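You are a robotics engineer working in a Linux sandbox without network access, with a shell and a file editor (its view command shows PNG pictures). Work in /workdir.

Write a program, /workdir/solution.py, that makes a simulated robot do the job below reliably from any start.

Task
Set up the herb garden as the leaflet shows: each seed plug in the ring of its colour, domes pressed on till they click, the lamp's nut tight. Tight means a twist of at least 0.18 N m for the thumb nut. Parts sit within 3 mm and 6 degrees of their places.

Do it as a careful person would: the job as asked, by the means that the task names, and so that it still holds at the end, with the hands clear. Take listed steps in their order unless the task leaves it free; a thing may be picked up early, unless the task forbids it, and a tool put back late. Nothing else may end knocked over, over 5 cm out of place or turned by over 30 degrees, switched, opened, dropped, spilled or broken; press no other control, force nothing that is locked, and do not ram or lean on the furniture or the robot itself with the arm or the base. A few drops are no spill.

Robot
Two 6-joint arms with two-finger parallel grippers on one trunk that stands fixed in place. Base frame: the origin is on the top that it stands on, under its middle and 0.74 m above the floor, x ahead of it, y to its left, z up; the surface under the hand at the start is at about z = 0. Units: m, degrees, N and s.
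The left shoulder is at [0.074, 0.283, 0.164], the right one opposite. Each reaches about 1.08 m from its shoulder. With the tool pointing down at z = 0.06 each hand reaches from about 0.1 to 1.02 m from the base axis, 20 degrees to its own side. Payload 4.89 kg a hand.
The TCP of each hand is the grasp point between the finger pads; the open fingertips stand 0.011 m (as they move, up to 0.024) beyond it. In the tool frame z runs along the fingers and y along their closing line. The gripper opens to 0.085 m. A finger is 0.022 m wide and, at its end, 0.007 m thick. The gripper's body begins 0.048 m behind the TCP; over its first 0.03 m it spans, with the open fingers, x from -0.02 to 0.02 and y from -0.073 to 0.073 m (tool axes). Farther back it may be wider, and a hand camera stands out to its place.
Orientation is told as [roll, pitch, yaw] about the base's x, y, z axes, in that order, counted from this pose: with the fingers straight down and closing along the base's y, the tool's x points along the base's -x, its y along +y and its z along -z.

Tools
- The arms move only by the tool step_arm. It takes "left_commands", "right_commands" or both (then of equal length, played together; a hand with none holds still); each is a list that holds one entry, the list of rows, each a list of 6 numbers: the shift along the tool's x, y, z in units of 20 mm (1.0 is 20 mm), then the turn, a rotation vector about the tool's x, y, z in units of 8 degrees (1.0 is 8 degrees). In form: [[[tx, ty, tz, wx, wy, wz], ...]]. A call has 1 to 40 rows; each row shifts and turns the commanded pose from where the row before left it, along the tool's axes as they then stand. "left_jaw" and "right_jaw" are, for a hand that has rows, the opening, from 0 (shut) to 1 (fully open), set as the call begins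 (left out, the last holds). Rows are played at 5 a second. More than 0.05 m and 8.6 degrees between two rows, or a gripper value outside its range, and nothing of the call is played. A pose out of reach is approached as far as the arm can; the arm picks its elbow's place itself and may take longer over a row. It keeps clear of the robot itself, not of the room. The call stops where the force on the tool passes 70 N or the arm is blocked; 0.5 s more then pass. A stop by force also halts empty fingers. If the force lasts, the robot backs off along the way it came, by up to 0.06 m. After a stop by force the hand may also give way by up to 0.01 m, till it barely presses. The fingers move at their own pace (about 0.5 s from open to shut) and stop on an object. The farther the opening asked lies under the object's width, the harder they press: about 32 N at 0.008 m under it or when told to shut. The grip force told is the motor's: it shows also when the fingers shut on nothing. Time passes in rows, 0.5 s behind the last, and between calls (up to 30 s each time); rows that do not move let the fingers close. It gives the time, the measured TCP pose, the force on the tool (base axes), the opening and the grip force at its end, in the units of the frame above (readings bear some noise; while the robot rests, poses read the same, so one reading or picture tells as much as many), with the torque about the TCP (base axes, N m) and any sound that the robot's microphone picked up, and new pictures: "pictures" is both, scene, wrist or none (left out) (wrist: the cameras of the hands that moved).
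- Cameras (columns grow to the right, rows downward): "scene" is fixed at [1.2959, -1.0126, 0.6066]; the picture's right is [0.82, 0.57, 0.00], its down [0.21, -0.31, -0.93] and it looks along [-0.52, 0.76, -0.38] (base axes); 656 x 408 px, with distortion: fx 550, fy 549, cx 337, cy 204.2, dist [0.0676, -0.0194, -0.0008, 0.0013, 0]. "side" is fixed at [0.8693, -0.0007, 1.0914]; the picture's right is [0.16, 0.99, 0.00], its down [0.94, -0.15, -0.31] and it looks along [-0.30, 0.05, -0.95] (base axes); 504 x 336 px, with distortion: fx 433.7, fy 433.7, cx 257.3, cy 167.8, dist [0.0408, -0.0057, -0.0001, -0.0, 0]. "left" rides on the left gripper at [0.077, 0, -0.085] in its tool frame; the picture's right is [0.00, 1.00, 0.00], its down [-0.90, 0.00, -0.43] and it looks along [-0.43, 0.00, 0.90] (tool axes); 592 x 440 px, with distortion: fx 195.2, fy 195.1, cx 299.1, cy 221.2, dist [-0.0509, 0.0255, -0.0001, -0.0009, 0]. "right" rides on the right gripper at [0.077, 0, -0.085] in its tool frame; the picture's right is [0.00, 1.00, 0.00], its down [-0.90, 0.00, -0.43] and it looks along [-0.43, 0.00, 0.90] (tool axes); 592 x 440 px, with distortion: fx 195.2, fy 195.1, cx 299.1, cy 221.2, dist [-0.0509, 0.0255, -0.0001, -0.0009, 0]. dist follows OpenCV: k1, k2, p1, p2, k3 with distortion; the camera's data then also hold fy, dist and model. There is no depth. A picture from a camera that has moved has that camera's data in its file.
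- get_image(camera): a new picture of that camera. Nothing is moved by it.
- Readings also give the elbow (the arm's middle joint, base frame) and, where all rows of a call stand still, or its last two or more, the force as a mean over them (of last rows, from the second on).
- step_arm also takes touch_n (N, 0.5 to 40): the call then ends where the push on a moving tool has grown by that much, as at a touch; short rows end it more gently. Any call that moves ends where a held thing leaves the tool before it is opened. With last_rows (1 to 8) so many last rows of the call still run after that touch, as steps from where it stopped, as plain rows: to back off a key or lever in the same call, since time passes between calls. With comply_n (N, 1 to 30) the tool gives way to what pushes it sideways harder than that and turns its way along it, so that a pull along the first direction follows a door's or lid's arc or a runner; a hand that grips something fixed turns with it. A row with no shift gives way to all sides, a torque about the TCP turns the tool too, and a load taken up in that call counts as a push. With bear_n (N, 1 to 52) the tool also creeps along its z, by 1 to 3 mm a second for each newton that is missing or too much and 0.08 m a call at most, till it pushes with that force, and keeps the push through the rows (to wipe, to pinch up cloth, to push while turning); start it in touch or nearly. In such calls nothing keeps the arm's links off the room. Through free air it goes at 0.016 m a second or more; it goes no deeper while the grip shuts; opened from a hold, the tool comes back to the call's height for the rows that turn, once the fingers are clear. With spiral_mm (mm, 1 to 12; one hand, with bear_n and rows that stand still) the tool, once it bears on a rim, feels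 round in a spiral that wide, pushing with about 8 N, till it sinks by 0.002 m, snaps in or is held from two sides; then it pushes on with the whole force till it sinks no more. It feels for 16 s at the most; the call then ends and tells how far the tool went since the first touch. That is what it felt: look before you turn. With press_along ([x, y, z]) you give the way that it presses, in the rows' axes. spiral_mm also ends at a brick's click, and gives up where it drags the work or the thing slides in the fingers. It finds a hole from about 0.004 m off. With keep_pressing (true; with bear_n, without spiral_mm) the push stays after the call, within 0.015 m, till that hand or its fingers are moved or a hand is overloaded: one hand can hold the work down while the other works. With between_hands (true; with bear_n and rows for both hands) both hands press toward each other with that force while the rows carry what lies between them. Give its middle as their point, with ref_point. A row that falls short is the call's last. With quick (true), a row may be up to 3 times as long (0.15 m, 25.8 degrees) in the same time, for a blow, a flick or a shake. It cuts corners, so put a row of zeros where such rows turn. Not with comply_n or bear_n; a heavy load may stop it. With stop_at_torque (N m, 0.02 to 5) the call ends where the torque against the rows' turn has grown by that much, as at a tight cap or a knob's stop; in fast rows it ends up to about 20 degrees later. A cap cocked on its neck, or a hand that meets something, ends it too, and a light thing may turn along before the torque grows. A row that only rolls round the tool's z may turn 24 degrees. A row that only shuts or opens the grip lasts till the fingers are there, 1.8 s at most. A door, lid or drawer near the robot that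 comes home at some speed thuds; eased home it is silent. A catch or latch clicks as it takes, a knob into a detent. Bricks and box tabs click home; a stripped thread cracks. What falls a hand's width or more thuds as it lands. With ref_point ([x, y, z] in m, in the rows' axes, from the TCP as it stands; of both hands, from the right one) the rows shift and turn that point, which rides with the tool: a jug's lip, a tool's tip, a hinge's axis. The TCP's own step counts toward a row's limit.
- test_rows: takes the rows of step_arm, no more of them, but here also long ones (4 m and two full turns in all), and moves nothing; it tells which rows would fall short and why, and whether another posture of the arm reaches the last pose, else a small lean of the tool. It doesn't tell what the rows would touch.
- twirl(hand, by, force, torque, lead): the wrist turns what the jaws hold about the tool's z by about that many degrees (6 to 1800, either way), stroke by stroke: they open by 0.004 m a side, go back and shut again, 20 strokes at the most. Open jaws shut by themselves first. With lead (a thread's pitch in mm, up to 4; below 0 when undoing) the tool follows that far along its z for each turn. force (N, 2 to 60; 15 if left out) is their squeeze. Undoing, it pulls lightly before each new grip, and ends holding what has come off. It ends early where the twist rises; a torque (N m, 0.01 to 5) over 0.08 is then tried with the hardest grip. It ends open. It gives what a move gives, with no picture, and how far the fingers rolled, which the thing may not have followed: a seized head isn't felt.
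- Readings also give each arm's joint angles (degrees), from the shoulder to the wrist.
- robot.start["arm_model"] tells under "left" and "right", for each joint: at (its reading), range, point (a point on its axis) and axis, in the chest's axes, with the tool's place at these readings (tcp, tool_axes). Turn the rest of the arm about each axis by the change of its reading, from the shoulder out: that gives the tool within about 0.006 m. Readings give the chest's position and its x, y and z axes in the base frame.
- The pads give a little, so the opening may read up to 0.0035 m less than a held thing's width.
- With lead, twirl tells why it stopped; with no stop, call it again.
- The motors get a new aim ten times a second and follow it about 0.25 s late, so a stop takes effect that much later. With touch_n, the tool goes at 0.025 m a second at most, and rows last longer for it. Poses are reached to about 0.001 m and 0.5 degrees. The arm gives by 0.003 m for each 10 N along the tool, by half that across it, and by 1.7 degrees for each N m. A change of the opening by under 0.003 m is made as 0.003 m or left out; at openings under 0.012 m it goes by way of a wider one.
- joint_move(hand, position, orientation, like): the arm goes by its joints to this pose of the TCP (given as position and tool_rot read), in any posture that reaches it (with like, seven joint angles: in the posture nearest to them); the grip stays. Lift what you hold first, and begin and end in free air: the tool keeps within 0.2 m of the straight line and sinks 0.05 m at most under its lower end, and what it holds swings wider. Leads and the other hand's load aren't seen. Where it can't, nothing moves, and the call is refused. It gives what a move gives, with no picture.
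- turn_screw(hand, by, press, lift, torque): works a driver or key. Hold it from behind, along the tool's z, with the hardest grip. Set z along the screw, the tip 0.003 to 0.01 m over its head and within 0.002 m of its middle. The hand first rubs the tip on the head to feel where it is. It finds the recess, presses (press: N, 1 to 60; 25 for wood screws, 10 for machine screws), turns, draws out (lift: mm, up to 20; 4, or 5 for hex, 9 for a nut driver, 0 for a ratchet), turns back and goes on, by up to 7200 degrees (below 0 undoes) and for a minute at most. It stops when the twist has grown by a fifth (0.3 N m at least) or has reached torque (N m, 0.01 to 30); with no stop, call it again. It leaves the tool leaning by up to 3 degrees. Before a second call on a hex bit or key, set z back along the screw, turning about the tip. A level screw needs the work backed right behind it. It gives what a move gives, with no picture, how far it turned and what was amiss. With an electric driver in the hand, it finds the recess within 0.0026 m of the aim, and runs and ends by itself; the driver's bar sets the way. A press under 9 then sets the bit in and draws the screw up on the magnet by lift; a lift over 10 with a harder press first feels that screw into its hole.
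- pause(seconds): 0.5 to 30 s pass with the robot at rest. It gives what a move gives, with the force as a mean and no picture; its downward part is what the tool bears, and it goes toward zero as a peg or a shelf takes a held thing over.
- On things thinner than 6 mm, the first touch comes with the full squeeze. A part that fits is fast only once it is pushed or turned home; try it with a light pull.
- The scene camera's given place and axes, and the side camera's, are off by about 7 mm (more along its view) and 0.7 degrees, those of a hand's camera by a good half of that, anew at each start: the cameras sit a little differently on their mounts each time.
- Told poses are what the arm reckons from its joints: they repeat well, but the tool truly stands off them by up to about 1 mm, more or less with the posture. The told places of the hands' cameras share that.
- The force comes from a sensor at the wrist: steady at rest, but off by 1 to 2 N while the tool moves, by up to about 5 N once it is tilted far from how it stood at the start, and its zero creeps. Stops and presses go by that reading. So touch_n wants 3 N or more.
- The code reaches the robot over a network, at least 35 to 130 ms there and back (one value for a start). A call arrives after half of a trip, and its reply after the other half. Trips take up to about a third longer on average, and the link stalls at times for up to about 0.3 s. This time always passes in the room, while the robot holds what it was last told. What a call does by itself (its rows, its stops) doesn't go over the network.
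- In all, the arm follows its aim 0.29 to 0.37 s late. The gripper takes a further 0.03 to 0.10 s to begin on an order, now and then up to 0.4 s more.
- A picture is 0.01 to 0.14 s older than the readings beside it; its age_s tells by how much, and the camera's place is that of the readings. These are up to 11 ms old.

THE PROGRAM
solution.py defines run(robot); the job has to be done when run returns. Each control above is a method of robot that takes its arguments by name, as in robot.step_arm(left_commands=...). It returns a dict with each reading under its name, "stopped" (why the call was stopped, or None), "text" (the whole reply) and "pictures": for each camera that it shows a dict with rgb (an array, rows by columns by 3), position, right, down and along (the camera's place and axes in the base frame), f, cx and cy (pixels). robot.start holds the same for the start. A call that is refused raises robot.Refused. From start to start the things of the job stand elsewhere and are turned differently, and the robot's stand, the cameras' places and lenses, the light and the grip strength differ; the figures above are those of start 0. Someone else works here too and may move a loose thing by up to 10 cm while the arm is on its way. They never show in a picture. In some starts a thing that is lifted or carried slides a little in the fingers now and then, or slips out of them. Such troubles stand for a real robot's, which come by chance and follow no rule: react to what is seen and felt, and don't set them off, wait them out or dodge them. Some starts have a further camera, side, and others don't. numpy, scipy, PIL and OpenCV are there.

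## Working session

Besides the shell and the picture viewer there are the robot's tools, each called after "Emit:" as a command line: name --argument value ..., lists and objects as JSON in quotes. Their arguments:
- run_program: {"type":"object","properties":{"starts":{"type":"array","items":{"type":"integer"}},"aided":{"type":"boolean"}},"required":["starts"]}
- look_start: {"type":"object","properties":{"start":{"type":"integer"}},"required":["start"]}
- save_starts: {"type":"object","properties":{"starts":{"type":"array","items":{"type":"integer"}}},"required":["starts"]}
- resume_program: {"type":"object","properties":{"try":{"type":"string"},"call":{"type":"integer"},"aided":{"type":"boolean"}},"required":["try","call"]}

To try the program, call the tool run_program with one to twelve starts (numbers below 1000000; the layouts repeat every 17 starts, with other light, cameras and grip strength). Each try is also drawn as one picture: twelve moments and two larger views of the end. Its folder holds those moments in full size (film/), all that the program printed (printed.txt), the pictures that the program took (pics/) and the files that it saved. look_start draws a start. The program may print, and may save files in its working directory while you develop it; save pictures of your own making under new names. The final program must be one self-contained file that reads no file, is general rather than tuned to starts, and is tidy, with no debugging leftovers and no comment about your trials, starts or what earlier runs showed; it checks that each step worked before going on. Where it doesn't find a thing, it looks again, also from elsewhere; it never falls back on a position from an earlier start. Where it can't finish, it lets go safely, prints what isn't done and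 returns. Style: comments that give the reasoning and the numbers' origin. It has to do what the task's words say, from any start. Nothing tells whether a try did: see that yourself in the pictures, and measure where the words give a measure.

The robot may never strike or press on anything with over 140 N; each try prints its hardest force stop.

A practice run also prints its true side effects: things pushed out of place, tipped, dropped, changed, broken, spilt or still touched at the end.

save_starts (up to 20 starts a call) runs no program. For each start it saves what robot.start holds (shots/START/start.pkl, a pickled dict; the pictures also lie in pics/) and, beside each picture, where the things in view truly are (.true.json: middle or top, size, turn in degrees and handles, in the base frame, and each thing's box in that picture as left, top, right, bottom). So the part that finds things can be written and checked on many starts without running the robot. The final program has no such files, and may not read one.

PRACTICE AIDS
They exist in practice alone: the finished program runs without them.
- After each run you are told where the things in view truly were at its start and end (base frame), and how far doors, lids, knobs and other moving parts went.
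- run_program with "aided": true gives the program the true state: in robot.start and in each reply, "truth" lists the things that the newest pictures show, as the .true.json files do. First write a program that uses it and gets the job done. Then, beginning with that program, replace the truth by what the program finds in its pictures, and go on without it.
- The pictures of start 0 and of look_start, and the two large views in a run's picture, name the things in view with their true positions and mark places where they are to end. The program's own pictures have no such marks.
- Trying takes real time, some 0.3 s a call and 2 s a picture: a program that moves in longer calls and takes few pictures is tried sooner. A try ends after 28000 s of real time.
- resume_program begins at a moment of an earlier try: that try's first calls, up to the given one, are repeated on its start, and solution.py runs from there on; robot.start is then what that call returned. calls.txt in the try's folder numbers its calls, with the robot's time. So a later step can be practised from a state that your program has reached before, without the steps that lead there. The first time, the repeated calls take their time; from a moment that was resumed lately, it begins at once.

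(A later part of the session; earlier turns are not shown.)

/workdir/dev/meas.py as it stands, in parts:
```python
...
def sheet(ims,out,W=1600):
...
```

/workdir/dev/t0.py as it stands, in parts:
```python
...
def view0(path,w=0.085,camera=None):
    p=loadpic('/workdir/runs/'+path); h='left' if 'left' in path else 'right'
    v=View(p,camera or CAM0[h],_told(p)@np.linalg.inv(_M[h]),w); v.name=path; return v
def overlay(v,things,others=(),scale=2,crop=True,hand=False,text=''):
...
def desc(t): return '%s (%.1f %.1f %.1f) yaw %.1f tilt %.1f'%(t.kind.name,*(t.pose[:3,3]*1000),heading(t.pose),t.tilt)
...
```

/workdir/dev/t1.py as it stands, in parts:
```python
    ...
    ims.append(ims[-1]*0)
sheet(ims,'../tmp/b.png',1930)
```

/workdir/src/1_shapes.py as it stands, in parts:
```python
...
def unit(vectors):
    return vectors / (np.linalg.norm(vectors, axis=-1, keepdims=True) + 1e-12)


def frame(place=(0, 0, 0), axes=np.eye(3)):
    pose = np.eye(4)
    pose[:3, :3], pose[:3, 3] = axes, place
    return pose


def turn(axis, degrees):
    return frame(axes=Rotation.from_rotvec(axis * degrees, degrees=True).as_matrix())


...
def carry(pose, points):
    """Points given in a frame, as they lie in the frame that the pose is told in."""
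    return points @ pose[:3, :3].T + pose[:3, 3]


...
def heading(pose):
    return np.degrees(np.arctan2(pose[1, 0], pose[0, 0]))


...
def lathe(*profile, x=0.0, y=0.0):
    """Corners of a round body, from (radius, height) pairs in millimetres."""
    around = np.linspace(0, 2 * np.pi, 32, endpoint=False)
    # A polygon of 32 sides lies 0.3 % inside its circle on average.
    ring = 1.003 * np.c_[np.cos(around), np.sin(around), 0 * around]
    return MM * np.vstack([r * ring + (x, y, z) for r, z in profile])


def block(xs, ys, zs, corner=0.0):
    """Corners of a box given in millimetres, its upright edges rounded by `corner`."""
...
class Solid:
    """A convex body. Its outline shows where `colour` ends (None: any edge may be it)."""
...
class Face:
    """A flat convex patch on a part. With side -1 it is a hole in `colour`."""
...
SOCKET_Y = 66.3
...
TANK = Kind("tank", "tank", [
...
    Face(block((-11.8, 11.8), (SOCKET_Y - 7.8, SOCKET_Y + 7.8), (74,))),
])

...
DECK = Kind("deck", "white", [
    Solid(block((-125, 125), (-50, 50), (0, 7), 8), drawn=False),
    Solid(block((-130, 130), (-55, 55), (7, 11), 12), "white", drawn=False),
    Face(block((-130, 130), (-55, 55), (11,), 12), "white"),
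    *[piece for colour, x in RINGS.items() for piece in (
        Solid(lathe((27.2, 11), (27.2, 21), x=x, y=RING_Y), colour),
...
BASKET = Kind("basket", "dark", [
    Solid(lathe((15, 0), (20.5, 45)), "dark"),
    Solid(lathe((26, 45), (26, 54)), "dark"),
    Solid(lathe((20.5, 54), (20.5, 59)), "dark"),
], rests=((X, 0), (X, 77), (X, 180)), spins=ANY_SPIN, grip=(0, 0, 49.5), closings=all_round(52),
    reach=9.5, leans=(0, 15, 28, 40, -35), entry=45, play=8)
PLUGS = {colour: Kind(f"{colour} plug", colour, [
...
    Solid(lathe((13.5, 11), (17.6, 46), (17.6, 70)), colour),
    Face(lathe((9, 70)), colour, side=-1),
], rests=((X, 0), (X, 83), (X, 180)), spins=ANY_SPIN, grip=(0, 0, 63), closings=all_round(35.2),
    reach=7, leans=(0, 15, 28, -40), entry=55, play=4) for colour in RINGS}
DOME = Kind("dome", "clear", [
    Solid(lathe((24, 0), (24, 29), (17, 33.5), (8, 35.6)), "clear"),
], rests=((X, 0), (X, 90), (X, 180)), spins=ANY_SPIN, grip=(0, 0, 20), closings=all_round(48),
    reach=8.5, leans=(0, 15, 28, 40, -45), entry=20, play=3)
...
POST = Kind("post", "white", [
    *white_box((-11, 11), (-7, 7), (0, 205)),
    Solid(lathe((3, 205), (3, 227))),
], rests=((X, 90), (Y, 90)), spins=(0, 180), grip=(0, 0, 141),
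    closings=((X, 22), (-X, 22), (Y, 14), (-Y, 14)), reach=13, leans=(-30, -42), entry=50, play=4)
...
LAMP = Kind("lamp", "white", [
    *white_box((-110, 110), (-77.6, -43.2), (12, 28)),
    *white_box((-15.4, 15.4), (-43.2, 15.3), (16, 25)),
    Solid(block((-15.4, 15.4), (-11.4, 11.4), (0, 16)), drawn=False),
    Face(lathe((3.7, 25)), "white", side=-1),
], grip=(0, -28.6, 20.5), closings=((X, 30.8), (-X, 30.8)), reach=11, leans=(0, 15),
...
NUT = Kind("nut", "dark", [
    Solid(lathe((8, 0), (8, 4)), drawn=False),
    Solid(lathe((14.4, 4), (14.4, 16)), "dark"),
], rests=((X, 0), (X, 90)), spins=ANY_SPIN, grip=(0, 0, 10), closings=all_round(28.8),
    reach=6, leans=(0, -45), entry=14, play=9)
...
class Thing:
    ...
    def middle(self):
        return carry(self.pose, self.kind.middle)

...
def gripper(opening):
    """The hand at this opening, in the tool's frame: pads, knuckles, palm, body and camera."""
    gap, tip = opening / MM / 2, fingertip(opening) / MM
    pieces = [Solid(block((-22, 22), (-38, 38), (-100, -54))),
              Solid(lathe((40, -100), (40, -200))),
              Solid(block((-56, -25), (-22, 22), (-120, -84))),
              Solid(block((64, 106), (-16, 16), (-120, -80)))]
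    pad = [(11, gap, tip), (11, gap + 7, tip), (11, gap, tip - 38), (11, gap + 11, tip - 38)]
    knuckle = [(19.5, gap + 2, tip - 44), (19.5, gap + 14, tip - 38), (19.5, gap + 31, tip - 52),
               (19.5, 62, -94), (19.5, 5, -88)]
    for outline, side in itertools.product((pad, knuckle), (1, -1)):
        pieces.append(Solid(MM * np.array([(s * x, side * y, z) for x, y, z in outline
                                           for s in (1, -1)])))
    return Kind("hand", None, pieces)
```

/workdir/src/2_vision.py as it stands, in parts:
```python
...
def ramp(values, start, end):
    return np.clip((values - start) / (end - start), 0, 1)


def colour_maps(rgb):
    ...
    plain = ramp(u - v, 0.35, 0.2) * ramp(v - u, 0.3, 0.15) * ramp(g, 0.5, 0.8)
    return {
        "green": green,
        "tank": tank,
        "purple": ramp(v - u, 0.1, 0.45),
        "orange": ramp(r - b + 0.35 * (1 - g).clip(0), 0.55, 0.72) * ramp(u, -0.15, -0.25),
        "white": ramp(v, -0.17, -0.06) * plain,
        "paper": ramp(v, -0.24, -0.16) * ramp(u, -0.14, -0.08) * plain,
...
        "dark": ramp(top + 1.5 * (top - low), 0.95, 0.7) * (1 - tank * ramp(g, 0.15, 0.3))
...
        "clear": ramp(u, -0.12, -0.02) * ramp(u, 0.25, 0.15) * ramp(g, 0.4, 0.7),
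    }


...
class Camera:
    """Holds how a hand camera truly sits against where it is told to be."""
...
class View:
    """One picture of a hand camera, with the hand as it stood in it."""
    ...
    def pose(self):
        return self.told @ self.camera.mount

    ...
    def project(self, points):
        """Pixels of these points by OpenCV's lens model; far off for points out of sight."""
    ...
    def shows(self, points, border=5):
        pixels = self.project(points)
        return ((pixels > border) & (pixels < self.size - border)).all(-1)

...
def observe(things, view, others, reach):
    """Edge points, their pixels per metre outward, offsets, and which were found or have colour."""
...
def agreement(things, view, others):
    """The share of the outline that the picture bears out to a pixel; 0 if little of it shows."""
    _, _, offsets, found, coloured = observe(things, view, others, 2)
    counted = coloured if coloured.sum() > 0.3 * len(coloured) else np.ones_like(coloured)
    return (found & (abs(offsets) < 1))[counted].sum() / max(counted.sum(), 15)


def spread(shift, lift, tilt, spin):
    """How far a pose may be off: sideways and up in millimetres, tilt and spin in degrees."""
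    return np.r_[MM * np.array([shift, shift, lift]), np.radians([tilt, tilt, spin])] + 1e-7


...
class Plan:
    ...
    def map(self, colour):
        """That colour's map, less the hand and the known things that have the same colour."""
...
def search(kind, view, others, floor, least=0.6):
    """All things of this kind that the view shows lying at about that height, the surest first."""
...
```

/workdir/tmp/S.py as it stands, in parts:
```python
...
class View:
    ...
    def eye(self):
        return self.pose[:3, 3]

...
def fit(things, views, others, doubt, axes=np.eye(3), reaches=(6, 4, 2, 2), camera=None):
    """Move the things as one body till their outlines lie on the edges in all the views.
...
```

View /workdir/tmp/a.png

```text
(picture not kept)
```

View /workdir/tmp/b.png

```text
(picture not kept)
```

```bash
cd /workdir/src && python3 - <<'EOF'
s=open('1_shapes.py').read()
s=s.replace('''    Solid(block((-130, 130), (-55, 55), (0, 75), 12), "tank"),
    Solid(block((-15, 15), (55, 77.5), (0, 74)), "tank"),
    Face(block((-11.8, 11.8), (SOCKET_Y - 7.8, SOCKET_Y + 7.8), (74,))),
''','''    # Its foot is lost in its own shadow, so only the rims are drawn.
    Solid(block((-130, 130), (-55, 55), (0, 75), 12), "tank", drawn=False),
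    Solid(block((-15, 15), (55, 77.5), (0, 74)), "tank", drawn=False),
    Face(block((-130, 130), (-55, 55), (75,), 12), "tank"),
    Face(block((-126.5, 126.5), (-51.5, 51.5), (75,), 8.5)),
    Face(block((-15, 15), (55, 77.5), (74,)), "tank"),
    Face(block((-11.8, 11.8), (SOCKET_Y - 7.8, SOCKET_Y + 7.8), (74,))),
''')
s=s.replace('Solid(lathe((11.5, 0), (13, 11)), "dark"),','Solid(lathe((11.5, 0), (13, 11))),')
s=s.replace('(19.5, 70, -92)','(19.5, 62, -94)')
open('1_shapes.py','w').write(s)
s=open('2_vision.py').read()
s=s.replace('''        "dark": ramp(top + 1.5 * (top - low), 0.95, 0.7) * (1 - tank * ramp(g, 0.15, 0.3)),
''','''        # Shadow on wood keeps the wood's hue; black plastic is neutral.
        "dark": ramp(top + 1.5 * (top - low), 0.95, 0.7) * (1 - tank * ramp(g, 0.15, 0.3))
        * np.maximum(ramp(v, -0.32, -0.2), ramp(g, 0.22, 0.15)),
''')
open('2_vision.py','w').write(s)
EOF
cd ../dev && cat > t2.py <<'EOF'
from t0 import *
names={'herb tank':TANK,'planting deck':DECK,'lamp post':POST,'grow lamp':LAMP,'net basket':BASKET,'basil seed plug':PLUGS['green'],'chive seed plug':PLUGS['purple'],'catnip seed plug':PLUGS['orange'],'clear dome':DOME,'thumb nut':NUT}
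order=[TANK,DECK,LAMP,POST,BASKET,*PLUGS.values(),NUT,DOME]
ims=[]
for s in map(int,sys.argv[1].split(',')):
    st=pickle.load(open(f'../shots/{s}/start.pkl','rb'))
    for h in('right','left'):
        v=View(st['pictures'][h],Camera(),frame(st[h+'_position'],np.diag([-1.,1,-1])),.085)
        tr=json.load(open(f'../shots/{s}/pics/000_{h}.true.json'))['things']; known=[]; line=[]; T0=time.time()
        for k in order:
            t0=time.time(); res=search(k,v,known,0 if k is TANK else .005,least=.4)
            for sure,t in res:
                c=[x for x in tr if names.get(x['name']) is k]; e=min([np.linalg.norm(np.array(x['centre'][:2])-t.middle[:2]) for x in c]+[9])
                line.append('%s%s:%.2f%s'%(k.name[:4],'' if e<.015 else '?FALSE',sure,'' if abs(t.tilt-(90 if k is POST else 0))<20 else '(t%d)'%t.tilt)+('[y%d]'%heading(t.pose) if k in(TANK,DECK,LAMP) else '')+('[%d]'%np.degrees(np.arctan2(t.pose[1,2],t.pose[0,2])) if k is POST else ''))
                if sure>.55: known.append(t)
        print(s,h,'%.1fs'%(time.time()-T0),' '.join(line),[x['yaw'] for x in tr if x['name']=='herb tank'])
        ims.append(overlay(v,known,scale=1.5,crop=False)[:420])
sheet(ims,'../tmp/a.png',1800)
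EOF
python3 t2.py 0,2,9,15
```

```text
0 right 4.3s tank:0.78[y7] tank?FALSE:0.79[y0] tank?FALSE:0.41[y88] deck:0.82[y90] post?FALSE:0.40[-101] bask:0.90 bask:0.79 bask:0.67(t179) purp:0.91 purp?FALSE:0.62(t82) purp?FALSE:0.43(t83) oran?FALSE:0.56(t83) oran?FALSE:0.47(t82) oran?FALSE:0.40(t82) nut?FALSE:0.47(t90) dome:0.71(t89) dome:0.71(t89) dome?FALSE:0.71(t89) dome:0.69(t90) dome?FALSE:0.42(t89) [7.0]
0 left 2.7s tank?FALSE:0.51[y10] lamp:1.00[y88] post?FALSE:1.00[-91] bask?FALSE:0.50(t76) gree:1.00 purp:0.95 purp?FALSE:0.56(t82) oran:1.00 oran?FALSE:0.82(t83) oran?FALSE:0.52(t82) oran?FALSE:0.46(t83) nut:0.95 nut?FALSE:0.67(t89) nut?FALSE:0.67(t89) dome?FALSE:0.54(t90) dome?FALSE:0.48(t179) dome?FALSE:0.47(t89) [7.0]
2 right 3.8s tank:0.97[y-31] deck:0.93[y88] post?FALSE:0.83[90] bask:1.00 bask:1.00 bask:0.82 purp:0.91 purp?FALSE:0.59(t82) purp?FALSE:0.52(t82) oran?FALSE:0.47(t83) oran?FALSE:0.42(t82) oran?FALSE:0.42(t82) oran?FALSE:0.40(t82) nut?FALSE:0.47(t90) dome:0.90 dome:0.87 dome:0.80(t179) dome?FALSE:0.75(t89) dome?FALSE:0.70(t89) [-33.0]
2 left 3.6s tank:0.85[y-33] lamp:1.00[y86] post:0.96[86] post?FALSE:0.71[88] post?FALSE:0.55[14] bask:0.93 bask?FALSE:0.69(t77) gree:1.00 purp:1.00 purp?FALSE:0.55(t83) oran?FALSE:0.79(t82) oran?FALSE:0.65(t179) oran?FALSE:0.60(t83) oran?FALSE:0.52(t82) nut:1.00 nut?FALSE:0.67(t89) nut?FALSE:0.40(t89) dome:1.00 dome:1.00 [-33.0]
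9 right 4.1s tank:0.92[y157] tank?FALSE:0.87[y-88] deck:0.73[y87] lamp:1.00[y83] lamp?FALSE:0.69[y175] post?FALSE:0.41[-92] bask:0.88 bask:0.85 bask:0.86 gree:0.64 gree?FALSE:0.56(t82) purp:1.00(t82) purp?FALSE:0.53(t82) oran:0.87 oran?FALSE:0.54(t83) oran?FALSE:0.53(t82) oran?FALSE:0.48(t83) oran?FALSE:0.45(t83) oran?FALSE:0.43(t82) nut?FALSE:0.47(t89) dome:0.89 dome:0.77(t89) dome:0.69(t89) dome?FALSE:0.72(t89) dome?FALSE:0.69(t90) dome?FALSE:0.56(t89) dome?FALSE:0.50(t89) [158.0]
9 left 3.2s tank?FALSE:0.77[y-23] lamp:1.00[y83] post?FALSE:1.00[-96] gree:0.95 purp:1.00 purp?FALSE:0.56(t82) oran:0.97 oran?FALSE:0.67(t83) nut:1.00 nut?FALSE:0.67(t89) nut?FALSE:0.47(t90) dome:0.60 dome?FALSE:0.40(t89) [158.0]
15 right 3.5s tank:0.94[y88] deck:0.87[y94] post?FALSE:0.52[-86] bask:1.00 bask:1.00 bask:0.76 purp?FALSE:0.80(t179) purp?FALSE:0.53(t82) purp?FALSE:0.54(t82) purp?FALSE:0.41(t82) oran?FALSE:0.43(t82) oran?FALSE:0.41(t82) oran?FALSE:0.40(t82) oran?FALSE:0.41(t82) nut?FALSE:0.60(t90) nut?FALSE:0.47(t90) nut?FALSE:0.47(t89) nut?FALSE:0.40(t89) dome:0.88 dome:0.79 dome:0.76 dome?FALSE:0.72(t89) dome?FALSE:0.62(t90) dome?FALSE:0.50(t90) [88.0]
15 left 3.5s tank:0.83[y88] lamp:0.99[y87] post:0.99[87] post?FALSE:0.62[-89] bask?FALSE:0.48(t76) bask?FALSE:0.42 bask?FALSE:0.41(t77) gree:0.97 purp:0.95 purp?FALSE:0.54(t82) purp?FALSE:0.42(t82) oran:1.00 oran?FALSE:0.63(t82) oran?FALSE:0.56(t83) oran?FALSE:0.58(t83) oran?FALSE:0.48(t82) oran?FALSE:0.42(t83) nut:1.00 nut?FALSE:0.67(t90) nut?FALSE:0.67(t90) nut?FALSE:0.60(t89) nut?FALSE:0.60(t89) dome?FALSE:0.73(t89) dome?FALSE:0.47(t90) [88.0]
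```

View /workdir/tmp/a.png

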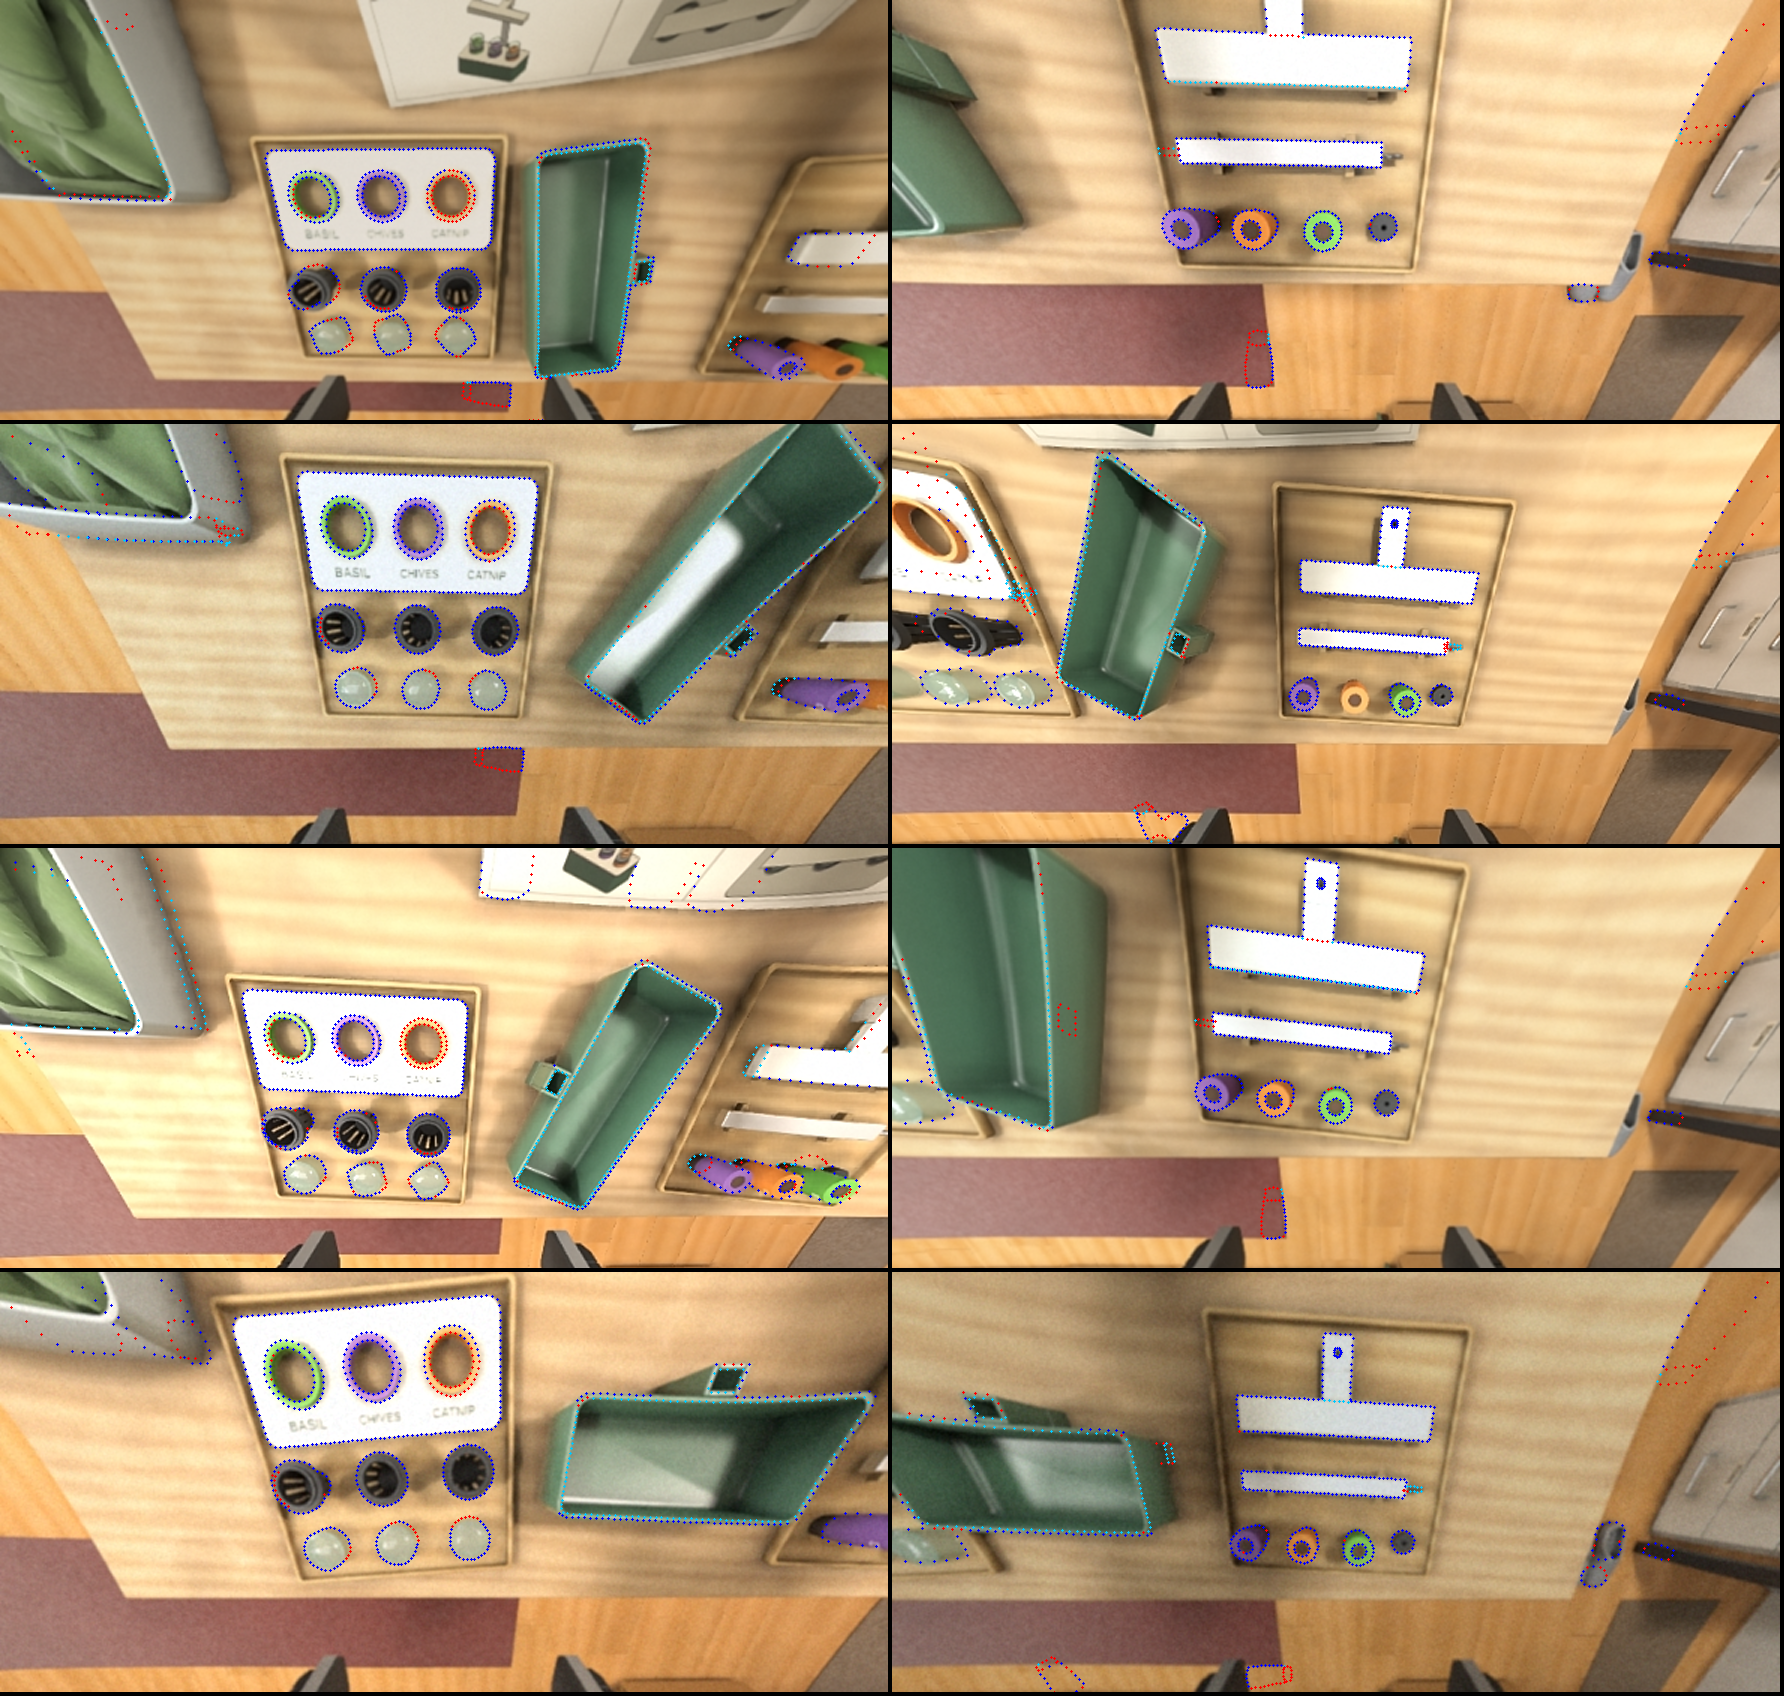

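```bash
cd /workdir/dev && cat > t3.py <<'EOF'
from t0 import *
R=['002_start0/pics/%s_right'%k for k in ('002','004','008','010','014','016','020','022','026')]
L=['002_start0/pics/%s_left'%k for k in ('032','034','037','040','042','046','050','052')]
vr=[view0(f) for f in R]; vl=[view0(f) for f in L]
def T(k,x,y,z=.005,yaw=0,rot=np.eye(4)): return Thing(k,frame((x,y,z))@turn(Z,yaw)@rot)
W=dict(tank=T(TANK,.5157,-.0858,0,6.75),deck=T(DECK,.4395,-.315,yaw=90),lamp=T(LAMP,.434,.3055,yaw=88.85),post=T(POST,.5637,.1895,.022,178.85,turn(X,90)),nut=T(NUT,.638,.401),
 pg=T(PLUGS['green'],.636,.336),pp=T(PLUGS['purple'],.634,.201),po=T(PLUGS['orange'],.635,.268),**{f'b{k}':T(BASKET,.5365,-.315+.0897*k) for k in(-1,0,1)},**{f'd{k}':T(DOME,.6128,-.315+.0897*k) for k in(-1,0,1)})
ims=[]
for n in sys.argv[1].split(','):
    t=W[n]; oth=[o for o in W.values() if o is not t]; vs=[v for v in (vr if t.pose[1,3]<0 else vl) if agreement([t],v,oth)>.15]
    fit([t],vs,oth,spread(3,float(sys.argv[2]),.01,2),reaches=(4,2,2,2)); print(desc(t),[round(agreement([t],v,oth),2) for v in vs])
    for i,pc in enumerate(t.kind.pieces):
        if not pc.drawn: continue
        keep={p:p.drawn for p in t.kind.pieces}
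        for p in keep: p.drawn=p is pc
        o=[observe([t],v,oth,2) for v in vs]
        for p in keep: p.drawn=keep[p]
        P,pull,off,f,_=[np.concatenate(c) for c in zip(*o)]
        if f.sum()<5: continue
        loc=carry(np.linalg.inv(t.pose),P[f])*1000; mm=off[f]/np.linalg.norm(pull[f],axis=1)*1000; nl=unit(pull[f])@t.pose[:3,:3]
        if t.kind.round:
            zb=np.round(loc[:,2]/4)*4; print('   piece',i,'found %.2f'%f.mean(),' '.join('z%d:%+.2f(%d)'%(z,np.median(mm[zb==z]),(zb==z).sum()) for z in np.unique(zb) if (zb==z).sum()>4))
        else:
            k=np.argmax(abs(nl),1)*2+(nl[np.arange(len(nl)),np.argmax(abs(nl),1)]<0); print('   piece',i,'found %.2f'%f.mean(),' '.join('%s:%+.2f(%d)'%(['+x','-x','+y','-y','+z','-z'][z],np.median(mm[k==z]),(k==z).sum()) for z in np.unique(k) if (k==z).sum()>4))
    ims+=[overlay(v,[t],oth,scale=4 if t.kind.round else 1.5) for v in vs[:5]]
sheet(ims,'../tmp/a.png',1900)
EOF
python3 t3.py tank,deck,lamp,post,nut,pg,pp,b-1,b0,d-1,d0 0.01
cat > col2.py <<'EOF'
from t0 import *
im=np.full((600,900,3),0,np.uint8)
for s in range(17):
  st=pickle.load(open(f'../shots/{s}/start.pkl','rb'))
  for h in('left','right'):
    v=View(st['pictures'][h],Camera(),frame(st[h+'_position'],np.diag([-1.,1,-1])),.085)
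    px=cv2.GaussianBlur(v.picture['rgb'].astype(np.float32),(0,0),.7)+4; r,g,b=px[::3,::3].reshape(-1,3).T
    wood=(abs(np.log(g/r)+.17)<.12)&(abs(np.log(b/g)+.28)<.11)&(g>70); n=px*(np.array([1.17,1,.76])/np.median(np.c_[r,g,b][wood],0))
    for t in json.load(open(f'../shots/{s}/pics/000_{h}.true.json'))['things']:
        if 'tray' in t['name'] and abs(t['centre'][1]-v.eye[1])<.3:
            G=np.mgrid[-.14:.14:.002,-.14:.14:.002].reshape(2,-1).T+t['centre'][:2]; P=np.c_[G,np.full(len(G),.02)]; P=P[v.shows(P)]; u=v.project(P).astype(int); c=n[u[:,1],u[:,0]]
            x=-np.log(c[:,2]/c[:,0]); y=c[:,1]; k=(x>0)&(x<1.79)&(y<1.49)&(c[:,0]>c[:,1]*1.05)
            im[(599-y[k]*400).astype(int),(x[k]*500).astype(int)]=np.clip(c[k]*190,0,255)
for x in np.arange(0,1.8,.2): cv2.putText(im,'%.1f'%x,(int(x*500),595),0,.4,(255,255,255))
for y in np.arange(.2,1.5,.2): cv2.putText(im,'%.1f'%y,(0,int(599-y*400)),0,.4,(255,255,255))
cv2.imwrite('../tmp/b.png',im[:,:,::-1])
EOF
python3 col2.py
```

```text
tank (516.2 -86.0 -0.0) yaw 6.8 tilt 0.0 [np.float64(0.92), np.float64(0.8), np.float64(0.97), np.float64(0.76), np.float64(0.93), np.float64(0.98), np.float64(0.83)]
   piece 2 found 0.99 +x:-0.73(37) -x:+0.21(126) +y:-0.28(182) -y:-0.21(202) +z:-1.38(7)
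   piece 3 found 1.00 +x:-1.20(36) -x:-0.22(127) +y:-0.68(207) -y:-0.68(206) +z:-0.24(6) -z:-1.05(120)
   piece 4 found 0.96 +x:-0.60(15) -x:+0.36(10) +y:+0.41(22)
   piece 5 found 0.98 +x:-0.79(12) -x:+0.93(13) +y:+0.32(18) -y:-1.15(20)
deck (439.2 -315.2 5.0) yaw 90.0 tilt 0.0 [np.float64(0.94), np.float64(0.93), np.float64(0.97), np.float64(1.0), np.float64(0.88), np.float64(0.95), np.float64(1.0), np.float64(0.88), np.float64(0.92)]
   piece 2 found 1.00 +x:+0.47(192) -x:+0.58(142) +y:+0.27(269) -y:+0.20(450) +z:+0.61(90)
   piece 3 found 0.98 +x:-0.71(59) -x:-0.06(62) +y:-0.43(66) -y:-0.45(74) +z:+0.17(50) -z:-0.62(38)
   piece 4 found 0.79 +x:-0.09(25) -x:-0.16(47) +y:+0.10(40) -y:+0.15(43) +z:-0.03(31) -z:+0.59(17)
   piece 5 found 1.00 +x:-0.25(74) -x:-0.26(68) +y:-0.49(80) -y:-0.40(86) +z:-0.61(46) -z:-0.78(22)
   piece 6 found 0.91 +x:+0.14(47) -x:+0.15(54) +y:+0.22(58) -y:+0.09(60) +z:+0.22(34) -z:+0.27(6)
   piece 7 found 0.96 +x:-0.18(81) -x:-0.69(71) +y:-0.46(83) -y:-0.44(72) +z:+0.08(11) -z:-0.90(15)
   piece 8 found 0.89 +x:-0.07(50) -x:-0.12(65) +y:+0.12(45) -y:+0.09(51)
lamp (433.9 305.7 5.0) yaw 88.9 tilt 0.0 [np.float64(0.96), np.float64(0.53), np.float64(0.97), np.float64(0.85), np.float64(0.97), np.float64(0.42)]
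   piece 1 found 0.60 +y:-0.76(7) -y:+0.24(6) +z:-0.10(17)
   piece 2 found 0.68 +x:-1.30(6) -x:-0.98(5) +y:-1.48(26) -y:+0.20(62) +z:-0.78(79) -z:+0.29(17)
   piece 3 found 0.98 +x:-0.56(25) -x:-0.51(26) +y:+0.10(114) -y:-0.05(174) +z:+0.30(67)
   piece 5 found 0.98 +y:+0.06(80) -y:-0.52(19)
   piece 8 found 0.92 +z:+0.84(7)
   piece 9 found 0.87 +y:-0.92(13) -y:+0.11(40)
   piece 10 found 0.93 +x:+0.19(67) -x:+0.24(60) +y:-0.56(17)
   piece 15 found 1.00 +x:+0.14(9) -x:+0.13(9) +y:-0.04(6) -y:+0.06(9)
post (563.8 189.8 22.0) yaw 178.9 tilt 90.0 [np.float64(0.73), np.float64(0.87), np.float64(1.0), np.float64(0.13), np.float64(0.59), np.float64(0.32)]
   piece 1 found 0.98 +x:-0.63(79) -x:+0.16(117) +y:+0.14(45) -y:-1.27(84)
   piece 2 found 1.00 +x:-0.09(134) -x:-0.78(223) +z:+0.11(28) -z:+0.17(16)
   piece 3 found 0.34 
   piece 7 found 0.87 +x:-0.41(34) -x:-0.53(30) +z:+0.12(5)
nut (638.0 402.0 5.0) yaw -0.0 tilt 0.0 [np.float64(0.91), np.float64(0.61), np.float64(0.31)]
   piece 1 found 0.77 z4:+0.15(33) z12:+0.30(6) z16:+0.35(47)
green plug (637.5 337.2 5.0) yaw 0.0 tilt 0.0 [np.float64(1.0), np.float64(0.15)]
   piece 1 found 0.78 z12:-0.08(19) z72:+0.08(25)
   piece 2 found 1.00 z68:+0.26(7) z72:+0.22(19)
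purple plug (634.5 200.5 5.0) yaw -0.3 tilt 0.0 [np.float64(0.9), np.float64(0.27), np.float64(0.67)]
   piece 0 found 1.00 z0:+1.22(11)
   piece 1 found 0.88 z12:-1.24(13) z68:+0.21(6) z72:+0.17(18)
   piece 2 found 1.00 z72:+0.23(19)
basket (536.0 -405.2 5.0) yaw -0.1 tilt 0.0 [np.float64(1.0), np.float64(0.4), np.float64(0.86), np.float64(0.79), np.float64(0.94), np.float64(0.85), np.float64(0.53), np.float64(0.67)]
   piece 0 found 0.98 z0:+0.28(68) z4:+0.61(10) z8:+0.48(9) z12:+0.37(12) z16:+0.32(9) z20:+0.19(7) z24:+0.30(6) z28:-0.34(5)
   piece 1 found 0.99 z44:-0.33(83) z48:-0.05(13) z52:+0.14(59) z56:+0.14(12)
   piece 2 found 0.88 z60:+0.29(65)
basket (536.1 -315.1 5.0) yaw 0.2 tilt 0.0 [np.float64(0.94), np.float64(0.84), np.float64(0.85), np.float64(0.94), np.float64(1.0), np.float64(0.62), np.float64(0.95), np.float64(0.8)]
   piece 0 found 0.92 z0:-0.04(54) z4:+0.54(8) z8:+0.49(9) z12:+0.22(8) z16:-0.12(8) z20:-0.09(6) z24:+0.02(7) z28:-0.05(6)
   piece 1 found 0.98 z44:-0.49(74) z48:-0.35(10) z52:+0.02(130) z56:+0.13(34)
   piece 2 found 0.63 z60:-0.57(19)
dome (612.5 -405.1 5.0) yaw 0.1 tilt 0.0 [np.float64(0.4), np.float64(0.4), np.float64(0.38), np.float64(0.85), np.float64(0.76), np.float64(0.65), np.float64(0.74)]
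   piece 0 found 0.87 z0:-0.49(97) z12:-1.31(5) z16:-1.09(5) z20:-0.72(10) z24:-0.04(9) z28:+0.06(107)
dome (612.8 -315.0 5.0) yaw -0.2 tilt 0.0 [np.float64(0.64), np.float64(0.76), np.float64(0.84), np.float64(0.86), np.float64(0.86)]
   piece 0 found 0.90 z0:-0.77(63) z4:-1.29(9) z8:-1.17(5) z12:-0.94(9) z16:-0.97(9) z20:-0.56(8) z24:-0.03(10) z28:+0.15(101) z32:+0.05(15)
```

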